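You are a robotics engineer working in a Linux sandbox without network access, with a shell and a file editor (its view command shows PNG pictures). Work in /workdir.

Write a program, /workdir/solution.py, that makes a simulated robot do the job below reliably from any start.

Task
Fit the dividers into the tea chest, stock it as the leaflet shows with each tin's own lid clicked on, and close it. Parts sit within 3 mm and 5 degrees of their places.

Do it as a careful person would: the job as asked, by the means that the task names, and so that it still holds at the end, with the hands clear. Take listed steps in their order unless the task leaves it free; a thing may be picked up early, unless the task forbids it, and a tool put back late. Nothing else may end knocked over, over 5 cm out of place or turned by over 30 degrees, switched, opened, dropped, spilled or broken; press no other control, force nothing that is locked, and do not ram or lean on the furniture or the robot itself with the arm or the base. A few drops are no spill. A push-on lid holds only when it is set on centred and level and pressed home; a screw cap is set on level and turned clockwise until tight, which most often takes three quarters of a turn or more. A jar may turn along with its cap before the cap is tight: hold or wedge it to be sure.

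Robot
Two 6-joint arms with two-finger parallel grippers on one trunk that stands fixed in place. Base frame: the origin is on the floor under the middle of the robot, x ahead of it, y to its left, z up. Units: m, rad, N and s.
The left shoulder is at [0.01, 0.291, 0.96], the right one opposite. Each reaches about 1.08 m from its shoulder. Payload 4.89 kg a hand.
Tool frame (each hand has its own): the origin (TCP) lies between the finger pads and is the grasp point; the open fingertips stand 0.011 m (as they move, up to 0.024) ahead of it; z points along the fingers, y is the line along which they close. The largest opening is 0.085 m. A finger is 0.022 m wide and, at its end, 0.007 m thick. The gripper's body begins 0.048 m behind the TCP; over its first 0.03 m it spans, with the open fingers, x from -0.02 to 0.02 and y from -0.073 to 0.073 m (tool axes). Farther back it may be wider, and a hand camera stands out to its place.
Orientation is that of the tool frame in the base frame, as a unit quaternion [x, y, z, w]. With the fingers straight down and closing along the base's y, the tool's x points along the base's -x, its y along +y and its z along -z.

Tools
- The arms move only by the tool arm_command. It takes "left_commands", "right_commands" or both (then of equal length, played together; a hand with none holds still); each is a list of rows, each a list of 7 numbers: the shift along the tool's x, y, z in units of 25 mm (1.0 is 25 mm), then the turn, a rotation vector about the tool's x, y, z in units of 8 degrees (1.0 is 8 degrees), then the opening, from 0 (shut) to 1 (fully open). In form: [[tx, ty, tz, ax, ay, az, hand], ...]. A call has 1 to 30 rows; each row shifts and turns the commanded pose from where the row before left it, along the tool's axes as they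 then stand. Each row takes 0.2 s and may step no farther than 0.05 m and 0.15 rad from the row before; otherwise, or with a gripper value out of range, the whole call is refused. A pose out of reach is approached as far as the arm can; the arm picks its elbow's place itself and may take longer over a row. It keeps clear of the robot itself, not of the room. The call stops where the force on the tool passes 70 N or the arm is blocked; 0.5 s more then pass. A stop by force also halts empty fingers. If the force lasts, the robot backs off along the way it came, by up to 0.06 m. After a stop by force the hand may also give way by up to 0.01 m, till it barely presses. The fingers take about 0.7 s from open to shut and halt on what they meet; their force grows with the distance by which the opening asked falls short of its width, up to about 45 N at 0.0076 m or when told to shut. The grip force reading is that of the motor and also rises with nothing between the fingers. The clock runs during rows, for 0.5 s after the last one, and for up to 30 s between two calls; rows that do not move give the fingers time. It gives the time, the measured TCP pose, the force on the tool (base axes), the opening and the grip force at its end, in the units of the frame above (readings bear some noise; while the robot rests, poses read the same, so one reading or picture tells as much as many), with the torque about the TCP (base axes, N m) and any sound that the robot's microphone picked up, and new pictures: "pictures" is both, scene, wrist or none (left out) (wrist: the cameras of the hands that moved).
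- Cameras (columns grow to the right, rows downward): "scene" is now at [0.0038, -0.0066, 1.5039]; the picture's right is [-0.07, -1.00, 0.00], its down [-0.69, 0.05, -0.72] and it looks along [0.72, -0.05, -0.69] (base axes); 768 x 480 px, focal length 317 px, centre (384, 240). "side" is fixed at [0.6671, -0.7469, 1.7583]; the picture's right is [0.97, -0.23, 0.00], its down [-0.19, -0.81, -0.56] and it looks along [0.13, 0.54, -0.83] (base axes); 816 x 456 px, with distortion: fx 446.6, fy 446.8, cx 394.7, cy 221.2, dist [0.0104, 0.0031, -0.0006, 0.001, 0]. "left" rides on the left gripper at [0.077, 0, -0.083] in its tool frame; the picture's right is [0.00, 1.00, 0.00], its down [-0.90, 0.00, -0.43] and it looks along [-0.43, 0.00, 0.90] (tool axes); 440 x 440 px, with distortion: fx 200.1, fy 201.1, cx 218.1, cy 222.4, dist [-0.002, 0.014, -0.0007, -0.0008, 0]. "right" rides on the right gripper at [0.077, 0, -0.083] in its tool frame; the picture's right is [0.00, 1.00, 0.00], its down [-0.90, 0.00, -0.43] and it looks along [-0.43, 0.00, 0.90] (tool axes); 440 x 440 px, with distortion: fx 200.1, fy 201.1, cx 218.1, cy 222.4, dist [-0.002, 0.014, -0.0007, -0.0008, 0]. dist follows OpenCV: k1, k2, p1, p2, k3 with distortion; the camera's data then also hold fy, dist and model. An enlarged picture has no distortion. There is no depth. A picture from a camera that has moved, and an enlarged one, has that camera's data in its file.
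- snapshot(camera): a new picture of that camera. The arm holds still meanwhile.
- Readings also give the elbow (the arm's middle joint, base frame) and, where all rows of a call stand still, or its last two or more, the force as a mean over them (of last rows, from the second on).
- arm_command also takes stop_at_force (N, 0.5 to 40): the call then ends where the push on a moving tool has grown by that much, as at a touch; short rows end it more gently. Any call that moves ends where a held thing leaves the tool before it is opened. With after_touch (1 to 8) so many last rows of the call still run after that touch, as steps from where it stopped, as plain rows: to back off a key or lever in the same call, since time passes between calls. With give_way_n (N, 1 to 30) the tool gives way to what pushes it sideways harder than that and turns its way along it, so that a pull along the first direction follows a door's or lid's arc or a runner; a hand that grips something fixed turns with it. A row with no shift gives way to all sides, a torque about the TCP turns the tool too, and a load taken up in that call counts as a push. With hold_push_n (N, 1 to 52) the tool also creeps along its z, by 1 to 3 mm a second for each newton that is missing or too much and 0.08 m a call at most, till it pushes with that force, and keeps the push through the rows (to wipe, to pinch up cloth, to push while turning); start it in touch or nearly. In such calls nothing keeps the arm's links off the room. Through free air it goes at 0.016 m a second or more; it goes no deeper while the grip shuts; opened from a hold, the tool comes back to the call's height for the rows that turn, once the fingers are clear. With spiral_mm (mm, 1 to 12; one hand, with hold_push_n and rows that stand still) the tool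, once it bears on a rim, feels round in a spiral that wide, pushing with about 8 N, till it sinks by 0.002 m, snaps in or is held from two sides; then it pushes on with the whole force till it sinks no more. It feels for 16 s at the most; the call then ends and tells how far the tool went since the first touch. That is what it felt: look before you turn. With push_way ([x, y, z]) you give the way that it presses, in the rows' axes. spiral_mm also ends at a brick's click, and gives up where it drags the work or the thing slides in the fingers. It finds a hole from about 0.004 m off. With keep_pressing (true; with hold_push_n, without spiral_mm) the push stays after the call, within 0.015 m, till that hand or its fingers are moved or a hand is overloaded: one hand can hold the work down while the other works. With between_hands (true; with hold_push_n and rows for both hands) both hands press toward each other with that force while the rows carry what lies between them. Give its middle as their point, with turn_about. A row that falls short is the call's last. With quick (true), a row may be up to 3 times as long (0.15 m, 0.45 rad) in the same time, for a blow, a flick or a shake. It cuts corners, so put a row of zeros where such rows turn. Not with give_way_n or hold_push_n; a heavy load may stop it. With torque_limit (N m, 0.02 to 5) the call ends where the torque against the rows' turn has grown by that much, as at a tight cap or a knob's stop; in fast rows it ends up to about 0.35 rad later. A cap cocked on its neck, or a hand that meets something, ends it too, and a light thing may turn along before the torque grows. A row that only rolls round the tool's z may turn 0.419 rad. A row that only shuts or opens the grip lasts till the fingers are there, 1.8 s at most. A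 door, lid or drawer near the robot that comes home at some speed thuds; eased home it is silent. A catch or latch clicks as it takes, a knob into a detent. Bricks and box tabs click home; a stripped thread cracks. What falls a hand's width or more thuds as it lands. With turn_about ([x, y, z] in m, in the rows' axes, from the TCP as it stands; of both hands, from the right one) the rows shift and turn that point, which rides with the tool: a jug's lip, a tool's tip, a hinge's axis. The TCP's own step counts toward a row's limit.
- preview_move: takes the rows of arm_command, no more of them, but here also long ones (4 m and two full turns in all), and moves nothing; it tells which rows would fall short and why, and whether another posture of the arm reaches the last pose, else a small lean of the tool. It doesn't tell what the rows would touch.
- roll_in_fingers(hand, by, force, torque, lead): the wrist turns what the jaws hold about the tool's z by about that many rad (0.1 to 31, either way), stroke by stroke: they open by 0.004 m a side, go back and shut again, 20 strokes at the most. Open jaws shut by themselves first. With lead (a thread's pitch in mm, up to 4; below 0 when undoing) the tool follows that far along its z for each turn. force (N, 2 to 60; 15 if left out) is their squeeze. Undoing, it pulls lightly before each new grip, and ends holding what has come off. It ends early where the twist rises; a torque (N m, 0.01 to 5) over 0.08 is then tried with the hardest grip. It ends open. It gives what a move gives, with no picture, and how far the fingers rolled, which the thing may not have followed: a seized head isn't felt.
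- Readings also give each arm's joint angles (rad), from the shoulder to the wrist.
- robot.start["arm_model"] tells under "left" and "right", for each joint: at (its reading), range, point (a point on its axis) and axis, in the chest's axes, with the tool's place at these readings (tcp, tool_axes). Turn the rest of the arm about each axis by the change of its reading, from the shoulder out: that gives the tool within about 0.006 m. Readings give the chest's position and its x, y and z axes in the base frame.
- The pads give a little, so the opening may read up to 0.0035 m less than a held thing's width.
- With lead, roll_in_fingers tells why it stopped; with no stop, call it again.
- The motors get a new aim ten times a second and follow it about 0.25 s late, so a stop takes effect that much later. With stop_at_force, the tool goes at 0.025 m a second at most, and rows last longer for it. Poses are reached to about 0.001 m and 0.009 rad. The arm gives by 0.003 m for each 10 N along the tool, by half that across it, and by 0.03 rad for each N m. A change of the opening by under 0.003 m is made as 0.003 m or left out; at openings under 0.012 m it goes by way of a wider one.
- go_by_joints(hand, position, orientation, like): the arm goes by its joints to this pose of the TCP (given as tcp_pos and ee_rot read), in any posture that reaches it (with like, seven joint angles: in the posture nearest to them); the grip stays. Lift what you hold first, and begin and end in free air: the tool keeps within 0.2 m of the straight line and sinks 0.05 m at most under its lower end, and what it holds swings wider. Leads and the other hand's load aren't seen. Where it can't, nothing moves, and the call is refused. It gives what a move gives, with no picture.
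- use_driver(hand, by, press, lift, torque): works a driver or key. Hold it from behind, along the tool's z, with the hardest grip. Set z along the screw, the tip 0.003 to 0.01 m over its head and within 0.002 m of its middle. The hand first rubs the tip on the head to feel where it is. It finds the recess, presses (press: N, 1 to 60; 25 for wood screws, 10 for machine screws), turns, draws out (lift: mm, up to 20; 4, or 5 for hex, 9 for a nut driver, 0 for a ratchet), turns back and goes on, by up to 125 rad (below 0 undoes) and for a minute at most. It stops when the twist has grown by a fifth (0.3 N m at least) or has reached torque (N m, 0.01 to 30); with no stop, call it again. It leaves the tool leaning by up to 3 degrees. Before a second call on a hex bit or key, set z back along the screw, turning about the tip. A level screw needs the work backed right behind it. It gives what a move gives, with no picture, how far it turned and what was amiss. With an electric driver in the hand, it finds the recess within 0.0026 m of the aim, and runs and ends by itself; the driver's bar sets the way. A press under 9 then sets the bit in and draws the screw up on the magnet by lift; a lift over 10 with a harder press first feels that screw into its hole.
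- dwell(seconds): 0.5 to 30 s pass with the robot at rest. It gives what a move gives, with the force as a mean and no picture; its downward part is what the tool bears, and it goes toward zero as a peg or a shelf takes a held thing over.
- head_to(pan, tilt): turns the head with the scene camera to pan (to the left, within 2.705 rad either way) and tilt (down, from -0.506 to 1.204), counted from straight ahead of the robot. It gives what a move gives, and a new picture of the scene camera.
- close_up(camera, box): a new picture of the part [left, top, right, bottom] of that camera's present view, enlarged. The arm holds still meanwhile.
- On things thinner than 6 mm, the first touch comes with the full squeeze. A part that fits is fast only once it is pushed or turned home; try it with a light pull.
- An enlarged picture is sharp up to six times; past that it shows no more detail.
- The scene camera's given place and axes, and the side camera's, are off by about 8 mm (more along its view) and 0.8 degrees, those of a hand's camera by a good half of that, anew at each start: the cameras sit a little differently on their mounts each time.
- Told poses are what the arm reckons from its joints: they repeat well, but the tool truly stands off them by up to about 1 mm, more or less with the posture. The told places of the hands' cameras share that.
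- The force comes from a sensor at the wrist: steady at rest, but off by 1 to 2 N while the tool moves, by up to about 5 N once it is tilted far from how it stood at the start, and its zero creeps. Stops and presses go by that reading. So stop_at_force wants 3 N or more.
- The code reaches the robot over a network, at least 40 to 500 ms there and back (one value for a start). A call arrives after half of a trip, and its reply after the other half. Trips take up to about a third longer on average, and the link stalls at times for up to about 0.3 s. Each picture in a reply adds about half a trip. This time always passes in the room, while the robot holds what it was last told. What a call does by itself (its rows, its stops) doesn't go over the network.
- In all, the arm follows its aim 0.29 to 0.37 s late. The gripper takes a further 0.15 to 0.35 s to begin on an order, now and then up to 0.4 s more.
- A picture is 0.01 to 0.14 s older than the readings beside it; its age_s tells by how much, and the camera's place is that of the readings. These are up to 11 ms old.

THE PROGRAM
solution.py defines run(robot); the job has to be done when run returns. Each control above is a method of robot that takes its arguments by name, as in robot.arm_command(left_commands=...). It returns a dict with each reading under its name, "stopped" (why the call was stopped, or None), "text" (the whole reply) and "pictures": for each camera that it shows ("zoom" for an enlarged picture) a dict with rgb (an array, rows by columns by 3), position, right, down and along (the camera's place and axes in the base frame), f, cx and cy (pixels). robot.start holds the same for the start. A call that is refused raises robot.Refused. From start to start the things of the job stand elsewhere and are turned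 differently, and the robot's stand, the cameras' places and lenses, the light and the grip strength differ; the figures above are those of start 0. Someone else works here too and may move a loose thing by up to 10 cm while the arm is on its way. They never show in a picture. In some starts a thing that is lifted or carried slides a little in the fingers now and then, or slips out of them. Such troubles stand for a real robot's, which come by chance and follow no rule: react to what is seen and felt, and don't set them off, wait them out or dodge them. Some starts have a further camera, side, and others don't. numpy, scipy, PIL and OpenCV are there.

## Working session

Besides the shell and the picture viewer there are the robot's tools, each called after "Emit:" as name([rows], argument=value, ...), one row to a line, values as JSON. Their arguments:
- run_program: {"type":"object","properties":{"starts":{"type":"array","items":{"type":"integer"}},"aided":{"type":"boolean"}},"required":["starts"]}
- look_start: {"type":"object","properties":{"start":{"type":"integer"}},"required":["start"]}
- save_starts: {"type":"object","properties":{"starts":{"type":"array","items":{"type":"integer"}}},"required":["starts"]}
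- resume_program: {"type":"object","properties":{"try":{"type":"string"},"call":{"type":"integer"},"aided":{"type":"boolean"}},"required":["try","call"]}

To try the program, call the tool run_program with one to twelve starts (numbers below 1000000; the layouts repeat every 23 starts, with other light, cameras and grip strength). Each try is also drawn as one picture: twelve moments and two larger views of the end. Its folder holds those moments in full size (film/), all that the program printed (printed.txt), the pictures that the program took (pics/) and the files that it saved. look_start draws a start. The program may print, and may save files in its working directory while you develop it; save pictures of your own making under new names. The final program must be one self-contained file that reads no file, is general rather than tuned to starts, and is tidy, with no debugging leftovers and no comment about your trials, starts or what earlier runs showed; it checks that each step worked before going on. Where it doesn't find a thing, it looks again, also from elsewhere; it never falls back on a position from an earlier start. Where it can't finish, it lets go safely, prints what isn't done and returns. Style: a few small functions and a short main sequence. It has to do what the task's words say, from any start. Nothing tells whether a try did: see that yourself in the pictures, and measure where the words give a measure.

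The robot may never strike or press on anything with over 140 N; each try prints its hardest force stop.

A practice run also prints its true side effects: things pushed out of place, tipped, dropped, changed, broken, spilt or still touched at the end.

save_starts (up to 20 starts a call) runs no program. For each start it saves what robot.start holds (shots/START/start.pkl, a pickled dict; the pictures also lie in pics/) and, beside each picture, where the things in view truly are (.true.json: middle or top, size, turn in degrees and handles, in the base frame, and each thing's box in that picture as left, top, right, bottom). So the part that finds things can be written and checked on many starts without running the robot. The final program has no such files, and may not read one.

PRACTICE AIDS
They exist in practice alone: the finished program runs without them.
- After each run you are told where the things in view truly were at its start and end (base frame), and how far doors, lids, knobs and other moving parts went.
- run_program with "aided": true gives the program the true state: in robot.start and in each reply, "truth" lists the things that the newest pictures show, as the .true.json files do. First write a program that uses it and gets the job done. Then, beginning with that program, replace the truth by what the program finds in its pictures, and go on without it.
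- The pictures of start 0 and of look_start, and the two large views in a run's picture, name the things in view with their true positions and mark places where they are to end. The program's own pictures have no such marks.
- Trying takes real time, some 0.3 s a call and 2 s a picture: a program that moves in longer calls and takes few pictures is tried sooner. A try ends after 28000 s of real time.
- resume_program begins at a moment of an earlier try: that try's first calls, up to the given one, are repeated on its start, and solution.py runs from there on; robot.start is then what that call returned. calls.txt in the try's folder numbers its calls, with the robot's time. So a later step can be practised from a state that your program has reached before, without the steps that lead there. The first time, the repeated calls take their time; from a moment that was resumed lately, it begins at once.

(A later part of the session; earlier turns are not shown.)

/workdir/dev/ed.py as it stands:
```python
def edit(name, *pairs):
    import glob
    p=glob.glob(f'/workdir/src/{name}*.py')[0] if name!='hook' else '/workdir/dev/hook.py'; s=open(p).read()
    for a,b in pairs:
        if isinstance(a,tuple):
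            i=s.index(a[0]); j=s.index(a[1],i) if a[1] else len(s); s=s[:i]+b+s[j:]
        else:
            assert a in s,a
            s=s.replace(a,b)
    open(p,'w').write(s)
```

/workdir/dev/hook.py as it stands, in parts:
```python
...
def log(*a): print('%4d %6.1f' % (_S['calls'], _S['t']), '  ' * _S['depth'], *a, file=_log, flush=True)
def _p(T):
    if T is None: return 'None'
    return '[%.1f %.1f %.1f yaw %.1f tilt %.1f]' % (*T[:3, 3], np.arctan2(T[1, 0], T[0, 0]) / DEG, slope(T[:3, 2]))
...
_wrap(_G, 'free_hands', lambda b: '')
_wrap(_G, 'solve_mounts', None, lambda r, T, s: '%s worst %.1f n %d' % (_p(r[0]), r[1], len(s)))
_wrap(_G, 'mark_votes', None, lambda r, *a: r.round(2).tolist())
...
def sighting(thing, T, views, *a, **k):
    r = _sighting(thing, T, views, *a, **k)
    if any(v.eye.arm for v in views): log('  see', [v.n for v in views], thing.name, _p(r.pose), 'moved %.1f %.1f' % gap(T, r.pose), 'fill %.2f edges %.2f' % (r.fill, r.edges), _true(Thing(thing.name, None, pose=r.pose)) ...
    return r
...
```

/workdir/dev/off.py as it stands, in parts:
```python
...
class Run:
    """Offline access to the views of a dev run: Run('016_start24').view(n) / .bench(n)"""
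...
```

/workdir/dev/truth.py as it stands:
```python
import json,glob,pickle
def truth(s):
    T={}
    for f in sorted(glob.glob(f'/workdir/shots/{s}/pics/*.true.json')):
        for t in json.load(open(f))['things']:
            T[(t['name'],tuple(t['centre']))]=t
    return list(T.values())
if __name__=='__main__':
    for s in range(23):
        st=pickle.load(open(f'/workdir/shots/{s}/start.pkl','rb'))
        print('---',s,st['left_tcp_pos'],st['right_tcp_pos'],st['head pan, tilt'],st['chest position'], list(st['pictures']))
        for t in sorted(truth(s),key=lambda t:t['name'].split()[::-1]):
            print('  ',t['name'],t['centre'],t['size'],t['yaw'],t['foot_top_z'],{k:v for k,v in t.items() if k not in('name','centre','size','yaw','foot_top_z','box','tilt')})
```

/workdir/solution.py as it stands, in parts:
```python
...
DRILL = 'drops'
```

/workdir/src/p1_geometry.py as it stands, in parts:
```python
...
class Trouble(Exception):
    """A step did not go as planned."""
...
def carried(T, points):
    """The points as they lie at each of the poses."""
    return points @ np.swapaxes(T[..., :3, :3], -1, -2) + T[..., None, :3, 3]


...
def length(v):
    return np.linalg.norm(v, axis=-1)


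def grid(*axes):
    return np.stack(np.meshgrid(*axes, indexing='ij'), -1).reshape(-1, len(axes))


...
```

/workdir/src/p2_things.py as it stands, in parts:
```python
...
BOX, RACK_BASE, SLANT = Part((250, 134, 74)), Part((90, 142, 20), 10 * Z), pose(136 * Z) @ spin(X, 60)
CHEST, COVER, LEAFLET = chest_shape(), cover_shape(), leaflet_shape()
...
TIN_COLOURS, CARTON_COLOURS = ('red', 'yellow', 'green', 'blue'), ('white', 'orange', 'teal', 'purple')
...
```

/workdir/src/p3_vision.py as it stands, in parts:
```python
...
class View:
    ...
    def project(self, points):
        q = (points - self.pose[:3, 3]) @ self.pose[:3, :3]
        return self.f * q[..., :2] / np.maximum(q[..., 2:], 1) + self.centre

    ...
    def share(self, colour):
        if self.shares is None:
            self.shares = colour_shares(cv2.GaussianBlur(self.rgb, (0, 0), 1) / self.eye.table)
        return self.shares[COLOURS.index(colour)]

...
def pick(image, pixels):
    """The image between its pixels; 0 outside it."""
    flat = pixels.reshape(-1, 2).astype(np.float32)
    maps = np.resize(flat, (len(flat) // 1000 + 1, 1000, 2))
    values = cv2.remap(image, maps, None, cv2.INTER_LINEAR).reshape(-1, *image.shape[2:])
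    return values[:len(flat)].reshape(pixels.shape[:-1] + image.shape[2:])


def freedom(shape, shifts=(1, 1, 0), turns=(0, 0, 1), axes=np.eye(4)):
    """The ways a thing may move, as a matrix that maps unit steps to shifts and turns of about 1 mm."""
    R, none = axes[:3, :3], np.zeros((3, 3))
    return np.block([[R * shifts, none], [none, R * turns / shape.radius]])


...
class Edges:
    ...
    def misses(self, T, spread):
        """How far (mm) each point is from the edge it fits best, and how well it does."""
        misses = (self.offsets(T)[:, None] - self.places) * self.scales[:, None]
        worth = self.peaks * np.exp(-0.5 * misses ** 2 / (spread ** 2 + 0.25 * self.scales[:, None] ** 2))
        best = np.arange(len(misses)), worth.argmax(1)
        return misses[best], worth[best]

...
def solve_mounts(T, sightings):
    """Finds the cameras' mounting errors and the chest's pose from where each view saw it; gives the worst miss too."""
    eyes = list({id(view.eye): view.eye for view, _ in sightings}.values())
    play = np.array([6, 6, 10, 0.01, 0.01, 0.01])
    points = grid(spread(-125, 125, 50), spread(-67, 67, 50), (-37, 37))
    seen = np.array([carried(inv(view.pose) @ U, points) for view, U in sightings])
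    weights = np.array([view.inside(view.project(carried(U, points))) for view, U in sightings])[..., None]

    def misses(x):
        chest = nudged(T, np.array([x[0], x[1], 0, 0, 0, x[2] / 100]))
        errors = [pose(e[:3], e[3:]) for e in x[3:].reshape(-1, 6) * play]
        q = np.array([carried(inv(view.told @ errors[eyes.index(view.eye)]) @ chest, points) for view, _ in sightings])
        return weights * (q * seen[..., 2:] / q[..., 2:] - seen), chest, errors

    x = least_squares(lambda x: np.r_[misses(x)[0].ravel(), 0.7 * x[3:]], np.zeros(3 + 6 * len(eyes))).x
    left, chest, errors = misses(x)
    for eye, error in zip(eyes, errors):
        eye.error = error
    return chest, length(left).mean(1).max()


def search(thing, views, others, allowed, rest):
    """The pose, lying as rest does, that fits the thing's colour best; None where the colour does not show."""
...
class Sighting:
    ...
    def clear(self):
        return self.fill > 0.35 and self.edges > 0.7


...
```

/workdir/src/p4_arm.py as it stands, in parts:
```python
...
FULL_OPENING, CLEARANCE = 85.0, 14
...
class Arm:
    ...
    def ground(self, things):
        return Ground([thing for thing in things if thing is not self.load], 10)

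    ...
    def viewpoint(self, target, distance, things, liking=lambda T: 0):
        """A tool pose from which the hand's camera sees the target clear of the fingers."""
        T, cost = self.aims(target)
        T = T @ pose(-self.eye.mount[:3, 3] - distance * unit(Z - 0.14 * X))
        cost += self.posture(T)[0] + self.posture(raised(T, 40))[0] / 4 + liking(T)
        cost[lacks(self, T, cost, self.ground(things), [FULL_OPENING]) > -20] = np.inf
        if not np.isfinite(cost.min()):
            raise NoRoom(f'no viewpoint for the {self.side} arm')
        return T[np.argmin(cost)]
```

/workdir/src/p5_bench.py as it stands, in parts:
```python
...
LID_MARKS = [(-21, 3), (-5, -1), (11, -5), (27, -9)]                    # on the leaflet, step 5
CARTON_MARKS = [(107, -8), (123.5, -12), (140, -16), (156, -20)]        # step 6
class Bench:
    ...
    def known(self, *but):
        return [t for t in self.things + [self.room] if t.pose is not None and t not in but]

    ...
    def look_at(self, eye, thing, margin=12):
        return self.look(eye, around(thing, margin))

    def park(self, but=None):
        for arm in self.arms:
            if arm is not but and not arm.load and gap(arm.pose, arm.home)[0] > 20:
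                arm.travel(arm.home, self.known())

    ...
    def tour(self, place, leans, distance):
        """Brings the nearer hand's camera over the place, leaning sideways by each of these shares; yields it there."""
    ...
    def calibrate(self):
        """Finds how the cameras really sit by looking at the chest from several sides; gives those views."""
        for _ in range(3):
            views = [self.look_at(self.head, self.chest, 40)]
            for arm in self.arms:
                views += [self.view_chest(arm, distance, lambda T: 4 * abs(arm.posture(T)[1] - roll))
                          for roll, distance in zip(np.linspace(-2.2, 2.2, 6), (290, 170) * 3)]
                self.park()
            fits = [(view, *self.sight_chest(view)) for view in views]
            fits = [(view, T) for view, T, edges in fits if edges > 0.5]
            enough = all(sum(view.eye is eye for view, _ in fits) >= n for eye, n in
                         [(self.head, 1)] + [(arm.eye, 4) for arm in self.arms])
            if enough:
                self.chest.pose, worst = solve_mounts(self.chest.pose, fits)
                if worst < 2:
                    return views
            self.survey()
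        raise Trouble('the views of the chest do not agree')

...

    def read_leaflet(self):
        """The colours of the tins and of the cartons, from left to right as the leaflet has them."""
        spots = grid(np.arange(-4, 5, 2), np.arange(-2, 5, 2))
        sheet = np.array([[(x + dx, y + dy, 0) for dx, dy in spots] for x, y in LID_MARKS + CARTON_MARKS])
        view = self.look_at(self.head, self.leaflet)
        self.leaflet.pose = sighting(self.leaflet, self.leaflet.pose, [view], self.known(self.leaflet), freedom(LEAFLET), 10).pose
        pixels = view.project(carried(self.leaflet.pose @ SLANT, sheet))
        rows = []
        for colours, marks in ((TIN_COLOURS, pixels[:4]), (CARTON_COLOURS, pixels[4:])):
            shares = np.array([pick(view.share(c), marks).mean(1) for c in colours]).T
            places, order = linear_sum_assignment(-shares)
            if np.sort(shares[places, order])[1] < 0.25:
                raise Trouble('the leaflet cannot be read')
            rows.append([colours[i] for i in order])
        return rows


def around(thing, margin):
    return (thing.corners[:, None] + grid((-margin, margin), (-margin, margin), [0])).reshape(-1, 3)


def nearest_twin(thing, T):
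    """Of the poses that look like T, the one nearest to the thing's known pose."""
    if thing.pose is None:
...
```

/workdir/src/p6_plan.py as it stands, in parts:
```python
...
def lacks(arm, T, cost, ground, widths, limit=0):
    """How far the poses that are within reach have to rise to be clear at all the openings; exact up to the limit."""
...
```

View /tmp/a.png

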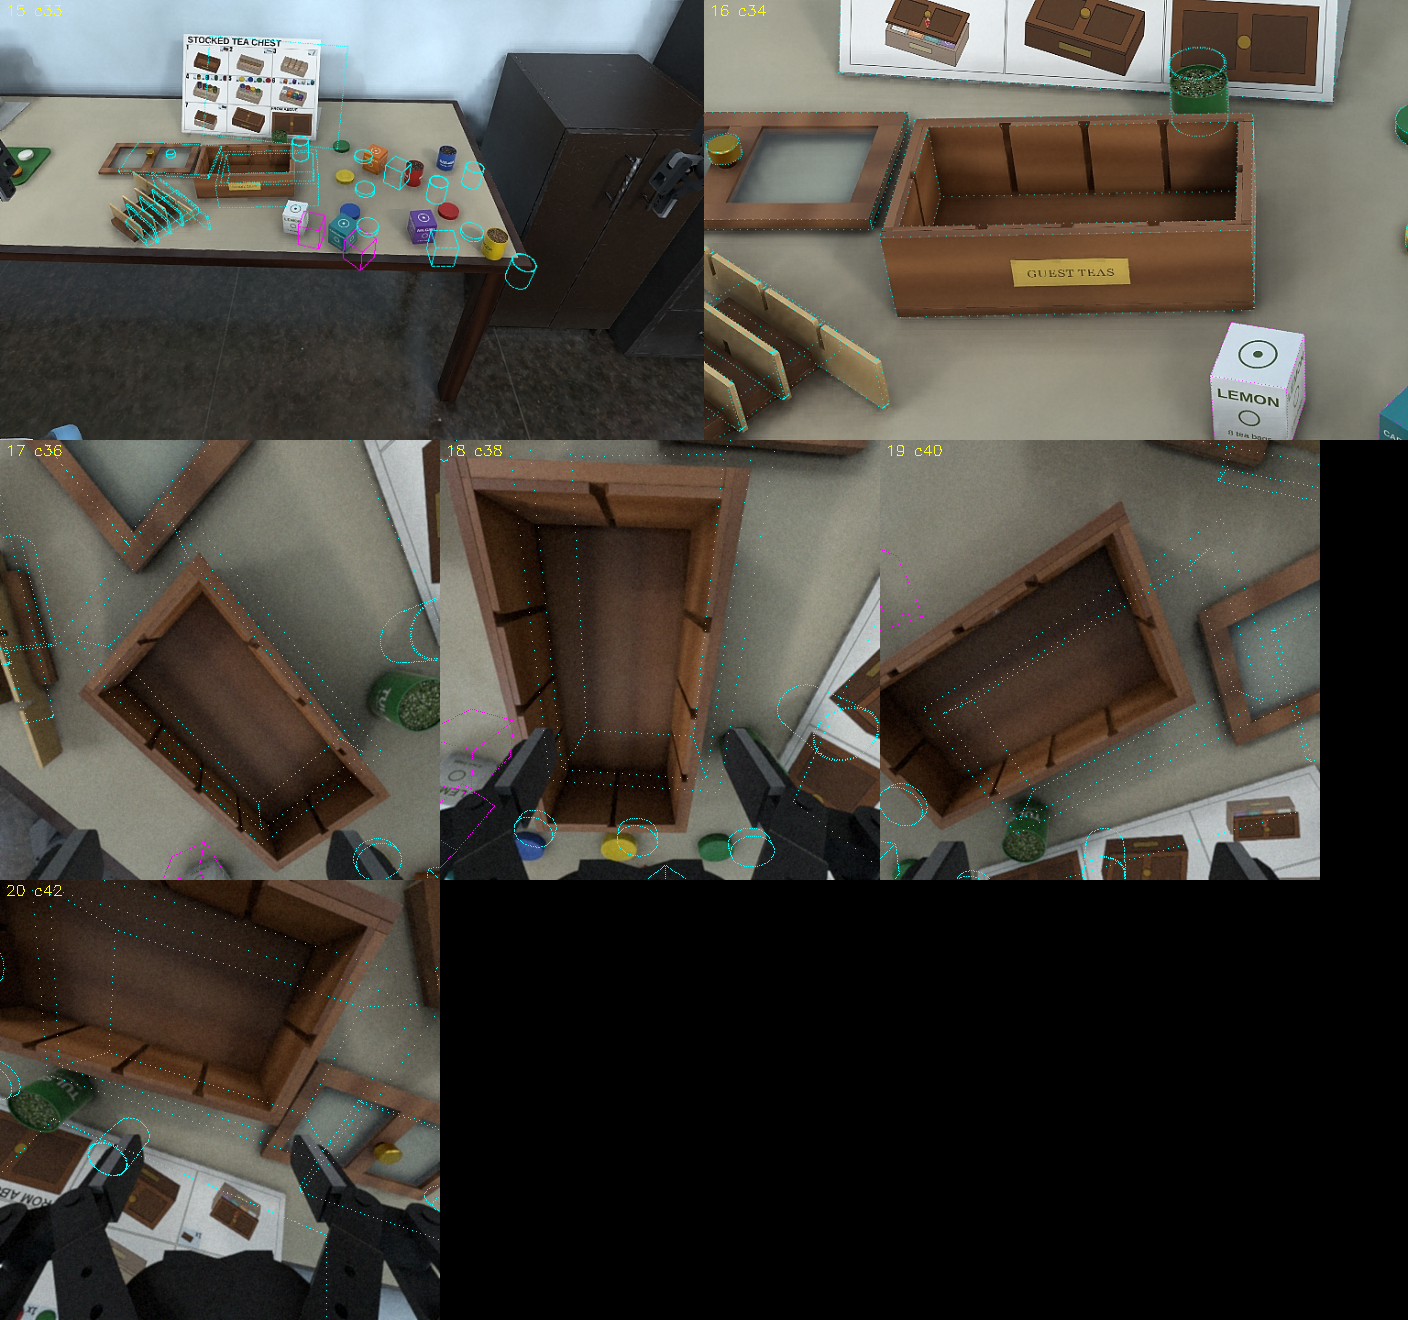

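```bash
cd /workdir && python3 - <<'EOF'
exec(open('/workdir/dev/ed.py').read())
edit('p3',('''    """Finds the cameras' mounting errors and the chest's pose from where each view saw it; gives the worst miss too."""''',
'''    """Notes the cameras' mounting errors from where each view saw the chest; gives its pose, or None where they disagree."""'''),
('''    left, chest, errors = misses(x)
    for eye, error in zip(eyes, errors):
        eye.error = error
    return chest, length(left).mean(1).max()
''','''    left, chest, errors = misses(x)
    if length(left).mean(1).max() > 2:
        return None
    for eye, error in zip(eyes, errors):
        eye.error = error
    return chest
'''))
edit('p5',('''            if enough:
                self.chest.pose, worst = solve_mounts(self.chest.pose, fits)
                if worst < 2:
                    return views
''','''            if enough and (T := solve_mounts(self.chest.pose, fits)) is not None:
                self.chest.pose = T
                return views
'''),("(290, 170) * 3","(300, 190) * 3"),
(('    def read_leaflet(self):','def around('),'''    def read_leaflet(self):
        """The colours of the tins and of the cartons, from left to right as the leaflet has them."""
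        spots = grid(np.arange(-4, 5, 2), np.arange(-2, 5, 2))
        sheet = np.array([[(x + dx, y + dy, 0) for dx, dy in spots] for x, y in LID_MARKS + CARTON_MARKS])
        self.park()
        for eye in chain([self.head], self.tour((self.leaflet.pose @ SLANT)[:3, 3], (0, 0.3, -0.3), 380)):
            view = self.look_at(eye, self.leaflet)
            self.leaflet.pose = sighting(self.leaflet, self.leaflet.pose, [view], self.known(self.leaflet), freedom(LEAFLET), 10).pose
            pixels = view.project(carried(self.leaflet.pose @ SLANT, sheet))
            rows = [read_row(view, pixels[:4], TIN_COLOURS), read_row(view, pixels[4:], CARTON_COLOURS)]
            if all(rows):
                return rows
        raise Trouble('the leaflet cannot be read')


def read_row(view, marks, colours):
    """The colours in the order in which the marks show them; None where that is not clear."""
    shares = np.array([pick(view.share(c), marks).mean(1) for c in colours]).T
    places, order = linear_sum_assignment(-shares)
    return [colours[i] for i in order] if np.sort(shares[places, order])[1] > 0.25 else None


'''))
edit('p4',("        cost[lacks(self, T, cost, self.ground(things), [FULL_OPENING]) > -20] = np.inf\n",
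"        cost[(T[:, 2, 3] < 125) | (lacks(self, T, cost, self.ground(things), [FULL_OPENING]) > -20)] = np.inf\n"))
edit('hook',("'%s worst %.1f n %d' % (_p(r[0]), r[1], len(s))","'%s n %d' % (_p(r), len(s))"))
EOF
for r in 55 56 57 63 64; do echo == $r; grep -hE "DRILL drop|DRILL FAIL|TROUBLE|PUSH|make_room|hand_over [lr]|seek ->|END" runs/020_start$r/log.txt | grep -vE "(set_down|hover|send) TROUBLE" | sed -E 's/^ *([0-9]+) +[0-9.]+ +/\1 /; s/ +/ /g; s/tea bag //' | cut -c1-130; done
```

```text
== 55
73 seek -> [886.8 77.1 76.6 yaw 88.8 tilt 8.4]TRUE [887. 77. 76.] yaw -91.0 tilt 9
155 DRILL drop short divider 3 row 21 of 24
166 seek -> [885.2 19.6 59.0 yaw 178.6 tilt 35.5]TRUE [885. 19. 59.] yaw -1.0 tilt 36
261 DRILL drop red tea tin row 15 of 20
272 seek -> [914.4 40.1 61.3 yaw -9.7 tilt 40.3]TRUE [915. 40. 61.] yaw 164.0 tilt 39
301 DRILL drop yellow tea tin row 5 of 25
318 seek -> [737.7 -331.1 23.0 yaw 101.1 tilt 90.0]TRUE [ 737. -330. 23.] yaw -78.0 tilt 90
337 seek -> [743.3 20.2 27.9 yaw -126.6 tilt 180.0]TRUE [743. 20. 28.] yaw -137.0 tilt 180
357 seek -> [745.9 222.5 23.0 yaw -11.6 tilt 90.0]TRUE [746. 222. 23.] yaw 164.0 tilt 90
375 seek -> [744.0 221.3 27.9 yaw 107.1 tilt 0.0]TRUE [744. 221. 28.] yaw 173.0 tilt 0
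452 remedy -> green tin lid off [-2.1 -0.3 2.9] proud 8.5 turn 13.0 PUSH TRUE [-1. 0.5 2.5] t13
465 remedy -> green tin lid off [2.2 0.8 0.5] proud 0.8 turn 0.8 PUSH TRUE [2. 1.6 0.5] t0
478 remedy -> green tin lid off [1.8 1.3 0.4] proud 0.9 turn 1.0 PUSH TRUE [2. 1.5 0.5] t0
568 DRILL drop orange carton row 17 of 30
579 seek -> [793.5 -166.0 29.8 yaw -69.8 tilt 0.0]TRUE [ 794. -166. 30.] yaw 111.0 tilt 0
654 remedy -> white carton off [ 1.3 -2.5 0.4] proud 1.0 turn 1.1 PUSH TRUE [ 0.9 -3.6 -0. ] t0
728 END cpu 269 pics 285
== 56
43 DRILL drop long divider row 18 of 21
54 seek -> [850.0 98.3 35.8 yaw -105.1 tilt 178.1]TRUE [848. 102. 62.] yaw -103.0 tilt 17
75 seek -> [809.1 416.0 22.0 yaw 77.6 tilt 0.0]TRUE [809. 416. 22.] yaw -102.0 tilt 0
191 seek -> [853.5 100.6 59.0 yaw 167.7 tilt 34.8]TRUE [854. 101. 59.] yaw 168.0 tilt 35
301 DRILL drop red tea tin row 13 of 29
318 seek -> [980.1 -161.8 23.0 yaw 56.8 tilt 90.0]TRUE [ 979. -162. 23.] yaw -123.0 tilt 90
337 seek -> [696.0 -224.1 23.0 yaw -119.7 tilt 90.0]TRUE [ 695. -224. 23.] yaw -120.0 tilt 90
357 seek -> [695.1 -101.5 27.9 yaw -5.9 tilt 0.0]TRUE [ 694. -102. 28.] yaw -86.0 tilt 0
547 DRILL drop orange carton row 3 of 27
558 seek -> [860.4 -346.6 29.8 yaw 103.1 tilt 0.0]TRUE [ 860. -347. 30.] yaw 13.0 tilt 0
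637 DRILL drop purple carton row 14 of 24
648 seek -> [796.6 -130.0 29.8 yaw -92.3 tilt 0.0]TRUE [ 796. -131. 30.] yaw -93.0 tilt 0
709 END cpu 294 pics 291
== 57
43 DRILL drop long divider row 6 of 17
54 seek -> [720.5 246.7 33.0 yaw -107.5 tilt 33.2]TRUE [721. 246. 33.] yaw -107.0 tilt 33
146 DRILL drop short divider 3 row 9 of 18
157 seek -> [668.8 187.0 22.0 yaw -71.9 tilt 0.0]TRUE [669. 187. 22.] yaw -72.0 tilt 0
312 DRILL drop green tin lid row 13 of 21
323 seek -> [775.2 30.3 78.1 yaw -32.4 tilt 21.0]TRUE [775. 30. 78.] yaw 142.0 tilt 21
398 DRILL drop yellow tin lid row 9 of 27
409 seek -> [781.3 -305.6 5.4 yaw -113.9 tilt 0.0]
452 DRILL drop orange carton row 3 of 30
463 seek -> [687.0 -450.5 29.8 yaw -164.4 tilt 0.0]TRUE [ 687. -450. 30.] yaw 16.0 tilt 0
520 DRILL drop white carton row 2 of 25
531 seek -> [699.7 -278.6 29.8 yaw -111.3 tilt 0.0]TRUE [ 699. -278. 30.] yaw -21.0 tilt 0
577 remedy -> purple carton off [1.1 2.2 0.5] proud 1.3 turn 1.4 PUSH TRUE [ 0.4 1.7 -0. ] t0
594 remedy -> green tin lid off [-2.3 -0.2 -0.2] proud 0.3 turn 1.2 PUSH TRUE [-2.6 -0.3 -0.5] t0
600 remedy -> yellow tin lid off [-2.4 0.3 -0.3] proud 0.1 turn 2.3 PUSH 
606 remedy -> yellow tin lid off [-2.4 0.4 -0.8] proud -0.6 turn 1.5 PUSH 
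627 DRILL drop tea chest lid row 11 of 22
638 seek -> [804.6 238.2 63.0 yaw 56.3 tilt 22.1]TRUE [804. 238. 63.] yaw -124.0 tilt 22
668 END cpu 241 pics 268
== 63
99 DRILL drop short divider 2 row 9 of 20
110 seek -> [766.5 326.4 2.0 yaw -5.6 tilt 90.0]TRUE [767. 326. 2.] yaw -6.0 tilt 90
110 best TROUBLE no way to take the short divider 2
110 take TROUBLE no way to take the short divider 2
110 make_room short divider 2
115 best TROUBLE no way to take the short divider 2
115 take TROUBLE no way to take the short divider 2
115 make_room short divider 2
120 best TROUBLE no way to take the short divider 2
120 take TROUBLE no way to take the short divider 2
120 make_room short divider 2
125 best TROUBLE no way to take the short divider 2
125 take TROUBLE no way to take the short divider 2
125 make_room short divider 2
137 take TROUBLE the short divider 2 is not where it was
154 seek -> [663.8 341.5 2.0 yaw 174.2 tilt 90.0]TRUE [664. 341. 2.] yaw -6.0 tilt 90
154 best TROUBLE no way to take the short divider 2
154 take TROUBLE no way to take the short divider 2
154 make_room short divider 2
169 hand_over right
223 seek -> [796.2 364.8 22.0 yaw -29.4 tilt 0.0]TRUE [797. 364. 22.] yaw 150.0 tilt 0
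378 DRILL drop blue tin lid row 12 of 30
389 seek -> [950.7 -154.8 5.4 yaw -17.6 tilt 0.0]
533 DRILL drop orange carton row 2 of 23
544 seek -> [691.2 -100.4 29.8 yaw -15.1 tilt 0.0]TRUE [ 692. -101. 30.] yaw 74.0 tilt 0
626 DRILL drop purple carton row 9 of 20
637 seek -> [698.7 -81.0 29.8 yaw 91.9 tilt 0.0]TRUE [699. -82. 30.] yaw -89.0 tilt 0
678 DRILL drop tea chest lid row 15 of 21
689 seek -> [846.4 224.4 87.2 yaw 89.5 tilt 2.9]TRUE [847. 224. 88.] yaw -91.0 tilt 3
717 END cpu 308 pics 284
== 64
43 DRILL drop long divider row 7 of 21
54 seek -> [764.8 319.3 60.4 yaw -87.6 tilt 20.3]TRUE [765. 320. 60.] yaw -87.0 tilt 20
139 DRILL drop short divider 3 row 20 of 25
150 seek -> [848.6 64.8 49.1 yaw -0.5 tilt 87.4]TRUE [848. 65. 49.] yaw 0.0 tilt 88
156 hand_over left
179 seek -> [732.6 -222.6 22.0 yaw 44.8 tilt 0.0]TRUE [ 734. -222. 22.] yaw 45.0 tilt 0
216 seek -> [843.8 31.8 76.8 yaw -21.4 tilt 89.7]TRUE [844. 31. 76.] yaw -21.0 tilt 90
223 hand_over right
226 best TROUBLE no way to take the short divider 3
226 take TROUBLE no way to take the short divider 3
226 hand_over TROUBLE no way to take the short divider 3
226 onward TROUBLE no way to set the short divider 3 down
238 seek -> [752.2 -175.0 2.0 yaw -177.9 tilt 90.0]TRUE [ 754. -174. 2.] yaw -178.0 tilt 90
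246 hand_over right
281 DRILL drop blue tea tin row 9 of 25
292 seek -> [705.7 -63.1 27.9 yaw 33.6 tilt 0.0]TRUE [707. -63. 28.] yaw -73.0 tilt 0
469 DRILL drop red tin lid row 14 of 23
487 seek -> [1019.0 34.5 5.4 yaw -74.2 tilt 0.0]TRUE [1019. 34. 5.] yaw -174.0 tilt 0
487 best TROUBLE no way to take the red tin lid
487 take TROUBLE no way to take the red tin lid
487 make_room red tin lid
504 best TROUBLE no way to take the red tin lid
504 take TROUBLE no way to take the red tin lid
504 make_room red tin lid
661 DRILL drop purple carton row 9 of 17
672 seek -> [725.3 89.4 29.8 yaw 2.2 tilt 0.0]TRUE [726. 89. 30.] yaw -88.0 tilt 0
712 DRILL drop tea chest lid row 20 of 25
723 seek -> [848.5 139.2 88.3 yaw 93.1 tilt 3.2]TRUE [849. 139. 88.] yaw -87.0 tilt 3
751 END cpu 286 pics 285
```

```bash
cd /workdir && cat > dev/ev <<'EOF'
#!/bin/bash
# ev RUN [from to]: notable events
awk -v a=${2:-0} -v b=${3:-99999} '$1+0>=a && $1+0<=b || $1!~/^[0-9]+$/' /workdir/runs/$1*/log.txt | grep -hE "DRILL drop|DRILL FAIL|TROUBLE|PUSH|make_room|hand_over [lr]|seek ->|END|left the tool|Error|Trouble|solve_mounts -> None|find_again [a-z]" | grep -vE "(set_down|best|send|hand_over|fit|find_again|free_hands) TROUBLE|STOP" | sed -E 's/^ *([0-9]+) +[0-9.]+ +/\1 /; s/ +/ /g; s/tea bag //; s/ cpu [0-9]+ pics [0-9]+$//; s/ yaw / y/g; s/ tilt / t/g' | cut -c1-130
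EOF
chmod +x dev/ev; dev/ev 020_start58 0 700 | head -90
```

```text
46 DRILL drop long divider row 11 of 18
47 hover TROUBLE drill drop
47 find_again long divider
57 seek -> [768.0 210.1 2.0 y-171.7 t90.0]TRUE [771. 211. 2.] y-172.0 t90
57 take TROUBLE no way to take the long divider
57 make_room long divider
63 DRILL drop red tea tin row 16 of 20
64 hover TROUBLE drill drop
64 make_room TROUBLE drill drop
64 find_again long divider
74 seek -> [771.3 210.6 2.0 y-171.8 t90.0]TRUE [771. 211. 2.] y-172.0 t90
74 take TROUBLE no way to take the long divider
74 make_room long divider
79 take TROUBLE no way to take the long divider
79 make_room long divider
84 take TROUBLE no way to take the long divider
84 make_room long divider
96 take TROUBLE the long divider is not where it was
96 find_again long divider
107 seek -> [684.4 237.7 2.0 y8.2 t90.0]TRUE [684. 238. 2.] y-172.0 t90
107 take TROUBLE no way to take the long divider
107 make_room long divider
120 take TROUBLE the fingers did not close on the long divider
120 find_again long divider
131 seek -> [644.2 255.3 2.0 y8.0 t90.0]TRUE [644. 256. 2.] y-172.0 t90
139 take TROUBLE the fingers did not close on the long divider
139 find_again long divider
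150 seek -> [644.0 260.2 2.0 y7.6 t90.0]TRUE [644. 261. 2.] y-172.0 t90
158 hand_over right
161 take TROUBLE no way to take the long divider
161 find_again long divider
161 onward TROUBLE no way to set the long divider down
161 hover TROUBLE no way to set the long divider down
173 seek -> [796.4 241.6 2.0 y-179.7 t90.0]TRUE [796. 242. 2.] y0.0 t90
173 take TROUBLE no way to take the long divider
173 make_room long divider
187 take TROUBLE no way to take the long divider
187 make_room long divider
192 DRILL FAILED the long divider could not be fitted
202 DRILL drop short divider 1 row 11 of 18
203 hover TROUBLE drill drop
203 find_again short divider 1
219 seek -> [782.4 296.7 2.0 y-94.6 t90.0]TRUE [780. 301. 15.] y85.0 t113
226 take TROUBLE the fingers met something on their way to the short divider 1
226 find_again short divider 1
236 seek -> [780.5 302.4 2.0 y-93.9 t90.0]TRUE [780. 301. 15.] y85.0 t113
241 take TROUBLE the short divider 1 is not where it was
241 find_again short divider 1
251 seek -> [780.5 302.9 2.0 y-93.9 t90.0]TRUE [780. 301. 15.] y85.0 t113
256 take TROUBLE the short divider 1 is not where it was
256 find_again short divider 1
266 seek -> [779.2 301.8 7.7 y85.7 t79.4]TRUE [780. 301. 15.] y85.0 t113
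266 take TROUBLE no way to take the short divider 1
266 make_room short divider 1
271 take TROUBLE the long divider is not where it was
271 make_room TROUBLE the long divider is not where it was
271 find_again short divider 1
281 seek -> [782.1 302.0 15.9 y85.7 t87.3]TRUE [780. 301. 15.] y85.0 t113
289 take TROUBLE the fingers did not close on the short divider 1
289 find_again short divider 1
299 seek -> [780.0 305.0 2.0 y-96.8 t90.0]TRUE [780. 302. 15.] y83.0 t115
299 take TROUBLE no way to take the short divider 1
299 make_room short divider 1
304 take TROUBLE the long divider is not where it was
304 make_room TROUBLE the long divider is not where it was
304 find_again short divider 1
314 seek -> [780.0 305.0 2.0 y83.4 t90.0]TRUE [780. 302. 15.] y83.0 t115
314 take TROUBLE no way to take the short divider 1
314 make_room short divider 1
319 take TROUBLE the long divider is not where it was
319 make_room TROUBLE the long divider is not where it was
319 find_again short divider 1
329 seek -> [780.1 305.1 2.0 y-96.7 t90.0]TRUE [780. 302. 15.] y83.0 t115
329 take TROUBLE no way to take the short divider 1
329 make_room short divider 1
340 take TROUBLE the long divider is not where it was
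340 make_room TROUBLE the long divider is not where it was
340 find_again short divider 1
350 seek -> [779.2 297.5 2.0 y83.3 t90.0]TRUE [780. 302. 15.] y83.0 t115
350 take TROUBLE no way to take the short divider 1
350 make_room short divider 1
356 take TROUBLE the long divider is not where it was
356 make_room TROUBLE the long divider is not where it was
356 find_again short divider 1
366 seek -> [779.2 299.3 2.0 y83.3 t90.0]TRUE [780. 302. 15.] y83.0 t115
366 take TROUBLE no way to take the short divider 1
366 make_room short divider 1
372 take TROUBLE the long divider is not where it was
372 make_room TROUBLE the long divider is not where it was
372 find_again short divider 1
```

```bash
cd /workdir && W=190 dev/lg 020_start58 105 195 'survey|mark_votes|free_hands' | grep -vE 'fill -|fill 0.0|see \[[0-9]+, [0-9]+, ' | head -80; python3 - <<'EOF'
exec(open('/workdir/dev/off.py').read())
R=Run('020_start58'); print([(i,s['call'],s['eye'][0]) for i,s in enumerate(R.states) if 50<s['call']<225])
EOF
```

```text
107 seek -> [684.4 237.7 2.0 y8.2 t90.0]TRUE [684. 238. 2.] y-172.0 t90
107 take long divider[684.4 237.7 2.0 y8.2 t90.0]
107 best TROUBLE no way to take the long divider
107 take TROUBLE no way to take the long divider
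107 make_room long divider
107 press long divider at [-0. 2. -0.] force 5 drag (array([-43.2, 12.6, 0. ]), np.float64(0.0))
110 STOP r9 touchn [0.4, 0.4, 1.2] [-0.2, -0.8, -0.1]
110 feel -> short 2.8 err [0.6 0.1 2.8] 0.24 F [0.4, 0.4, 1.2] twist -0.00
112 take long divider[641.2 250.3 2.0 y8.2 t90.0]
112 best -> right cost 41.7 t0 open 54 final False
117 see [37] long divider [644.8 251.3 2.0 y8.1 t90.0] moved 3.7 0.1 fill 0.92 edges 0.76 TRUE [644. 250. 2.] y-172.0 t90
117 best -> right cost 41.3 t0 open 54 final False
119 feel -> short 1.0 err [ 0.4 -0.5 0.7] 0.51 F [0.2, -0.4, 0.5] twist -0.03
120 take TROUBLE the fingers did not close on the long divider
120 find_again long divider cpu 89 pics 40
125 seek long divider(array([644.8, 251.3, 2. ]),)
131 seek -> [644.2 255.3 2.0 y8.0 t90.0]TRUE [644. 256. 2.] y-172.0 t90
131 take long divider[644.2 255.3 2.0 y8.0 t90.0]
131 best -> right cost 40.2 t0 open 60 final False
136 see [42] long divider [644.3 256.3 2.0 y8.0 t90.0] moved 1.0 0.0 fill 0.93 edges 0.76 TRUE [644. 256. 2.] y-172.0 t90
136 best -> right cost 39.8 t0 open 60 final False
138 feel -> short 0.7 err [-0.5 -0.3 0.4] 0.29 F [0.3, 0.2, 0.6] twist -0.05
139 take TROUBLE the fingers did not close on the long divider
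139 find_again long divider cpu 103 pics 45
144 seek long divider(array([644.3, 256.3, 2. ]),)
150 seek -> [644.0 260.2 2.0 y7.6 t90.0]TRUE [644. 261. 2.] y-172.0 t90
150 take long divider[644.0 260.2 2.0 y7.6 t90.0]
150 best -> right cost 40.1 t0 open 60 final False
155 see [47] long divider [644.2 261.6 2.0 y7.7 t90.0] moved 1.4 0.1 fill 0.93 edges 0.77 TRUE [644. 261. 2.] y-172.0 t90
155 best -> right cost 39.7 t0 open 60 final False
157 feel -> short 0.5 err [ 0.1 0. -0.5] 0.38 F [1.1, 0.5, -0.1] twist -0.16
158 take -> opening 43.9 force 29.6 grip [29.1 0.0 21.5 y180.0 t90.0]
158 hand_over right
158 onward -> tool [821.1 218.8 185.2 y-0.0 t45.0] drop 0.0 F
161 see [48] long divider [790.8 235.0 169.1 y0.1 t45.0] moved 0.2 0.1 fill 0.91 edges 0.69 TRUE [792. 235. 169.] y0.0 t45
161 grip change [0.3 0.2 0.6] turn 0.0 slid 0.7
161 take long divider[790.8 235.0 169.1 y0.1 t45.0]
161 best TROUBLE no way to take the long divider
161 take TROUBLE no way to take the long divider
161 hand_over TROUBLE no way to take the long divider
161 find_again long divider cpu 116 pics 51
161 set_down long divider
161 onward TROUBLE no way to set the long divider down
161 hover TROUBLE no way to set the long divider down
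161 set_down TROUBLE no way to set the long divider down
163 STOP r5 touch [0.1, 0.3, 0.5] [0.4, -0.1, 0.9]
163 feel -> short 60.0 err [ 1.5 -0.2 60. ] 0.26 F [0.4, -0.1, 0.9] twist 0.11
167 seek long divider(array([792.3, 234.8, 77.1]),)
173 seek -> [796.4 241.6 2.0 y-179.7 t90.0]TRUE [796. 242. 2.] y0.0 t90
173 take long divider[796.4 241.6 2.0 y-179.7 t90.0]
173 best TROUBLE no way to take the long divider
173 take TROUBLE no way to take the long divider
173 make_room long divider
173 take tea chest lid[877.3 412.1 17.0 y-92.1]
173 best -> left cost 2.3 t0 open 40 F
176 see [53] tea chest lid [878.1 411.4 17.0 y-92.0] moved 1.1 0.1 fill 0.44 edges 0.61 TRUE [878. 412. 17.] y-92.0
178 see [54, 55] tea chest lid [878.0 411.6 17.0 y-92.0] moved 0.9 0.1 fill 0.62 edges 0.55 TRUE [878. 412. 17.] y-92.0
178 see [54, 55] tea chest lid [878.0 411.6 17.0 y88.0] moved 4.1 0.0 fill 0.62 edges 0.55 TRUE [878. 412. 17.] y-92.0
178 see [54, 55] tea chest lid [878.0 411.6 17.0 y88.0] moved 4.1 0.0 fill 0.62 edges 0.55 TRUE [878. 412. 17.] y-92.0
178 see [54, 55] tea chest lid [878.0 411.5 17.0 y88.0] moved 4.1 0.0 fill 0.62 edges 0.55 TRUE [878. 412. 17.] y-92.0
178 see [54, 55] tea chest lid [878.0 411.5 17.0 y88.0] moved 4.1 0.0 fill 0.62 edges 0.55 TRUE [878. 412. 17.] y-92.0
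178 best -> left cost 2.2 t0 open 40 F
180 feel -> short 0.7 err [ 0.5 -0. -0.5] 0.23 F [0.1, 1.1, 0.6] twist 0.00
181 take -> opening 23.8 force 24.6 grip [0.6 -0.0 27.5 y-90.0 t180.0]
181 set_down tea chest lid
181 onward -> tool [888.6 498.0 44.5 y-0.0] drop 0.0 final False
183 see [56] tea chest lid [888.4 498.4 31.1 y-90.0 t0.1] moved 0.2 0.1 fill 0.51 edges 0.60 TRUE [888. 499. 31.] y-90.0
183 grip change [-0. -0.4 0.5] turn -0.0 slid 0.6
183 onward -> tool [888.6 498.4 45.0 y-0.0] drop 0.0 final False
184 hover -> F [-0.3, 0.4, -1.6] twist -0.04
185 STOP r9 touchn [0.7, 0.7, 1.2] [0.4, -0.7, -0.5]
185 feel -> short 5.9 err [0.3 0.2 5.8] 0.14 F [0.7, 0.7, 1.2] twist 0.08
187 take long divider[796.4 241.6 2.0 y-179.7 t90.0]
187 best TROUBLE no way to take the long divider
187 take TROUBLE no way to take the long divider
187 make_room long divider
187 press long divider at [0. 2. 0.] force 5 drag (array([-43.7, 10.6, 0. ]), np.float64(0.0))
190 STOP r9 touchn [-0.1, 1.1, 1.1] [0.7, -0.5, -0.9]
190 feel -> short 2.7 err [ 0.4 -0.3 2.7] 0.26 F [-0.1, 1.1, 1.1] twist 0.02
192 fit TROUBLE the long divider could not be fitted
[(21, 51, 's'), (22, 53, 'l'), (23, 55, 'l'), (24, 57, 'l'), (25, 60, 'l'), (26, 68, 's'), (27, 70, 'l'), (28, 72, 'l'), (29, 74, 'l'), (30, 94, 'r'), (31, 95, 'r'), (32, 96, 's'), (33, 101, 's'), (34, 103, 'l'), (35, 105, 'l'), (36, 107, 'l'), (37, 117, 'r'), (38, 125, 's'), (39, 127, 'l'), (40, 129, 'l'), (41, 131, 'l'), (42, 136, 'r'), (43, 144, 's'), (44, 146, 'l'), (45, 148, 'l'), (46, 150, 'l'), (47, 155, 'r'), (48, 161, 'r'), (49, 167, 's'), (50, 169, 'l'), (51, 171, 'l'), (52, 173, 'l'), (53, 176, 'l'), (54, 177, 'l'), (55, 178, 's'), (56, 183, 'l'), (57, 196, 's'), (58, 199, 'l'), (59, 207, 's'), (60, 209, 'l'), (61, 211, 'l'), (62, 213, 'l'),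 (63, 215, 'l'), (64, 217, 'l'), (65, 219, 'l'), (66, 222, 'l'), (67, 223, 'l'), (68, 224, 's')]
```

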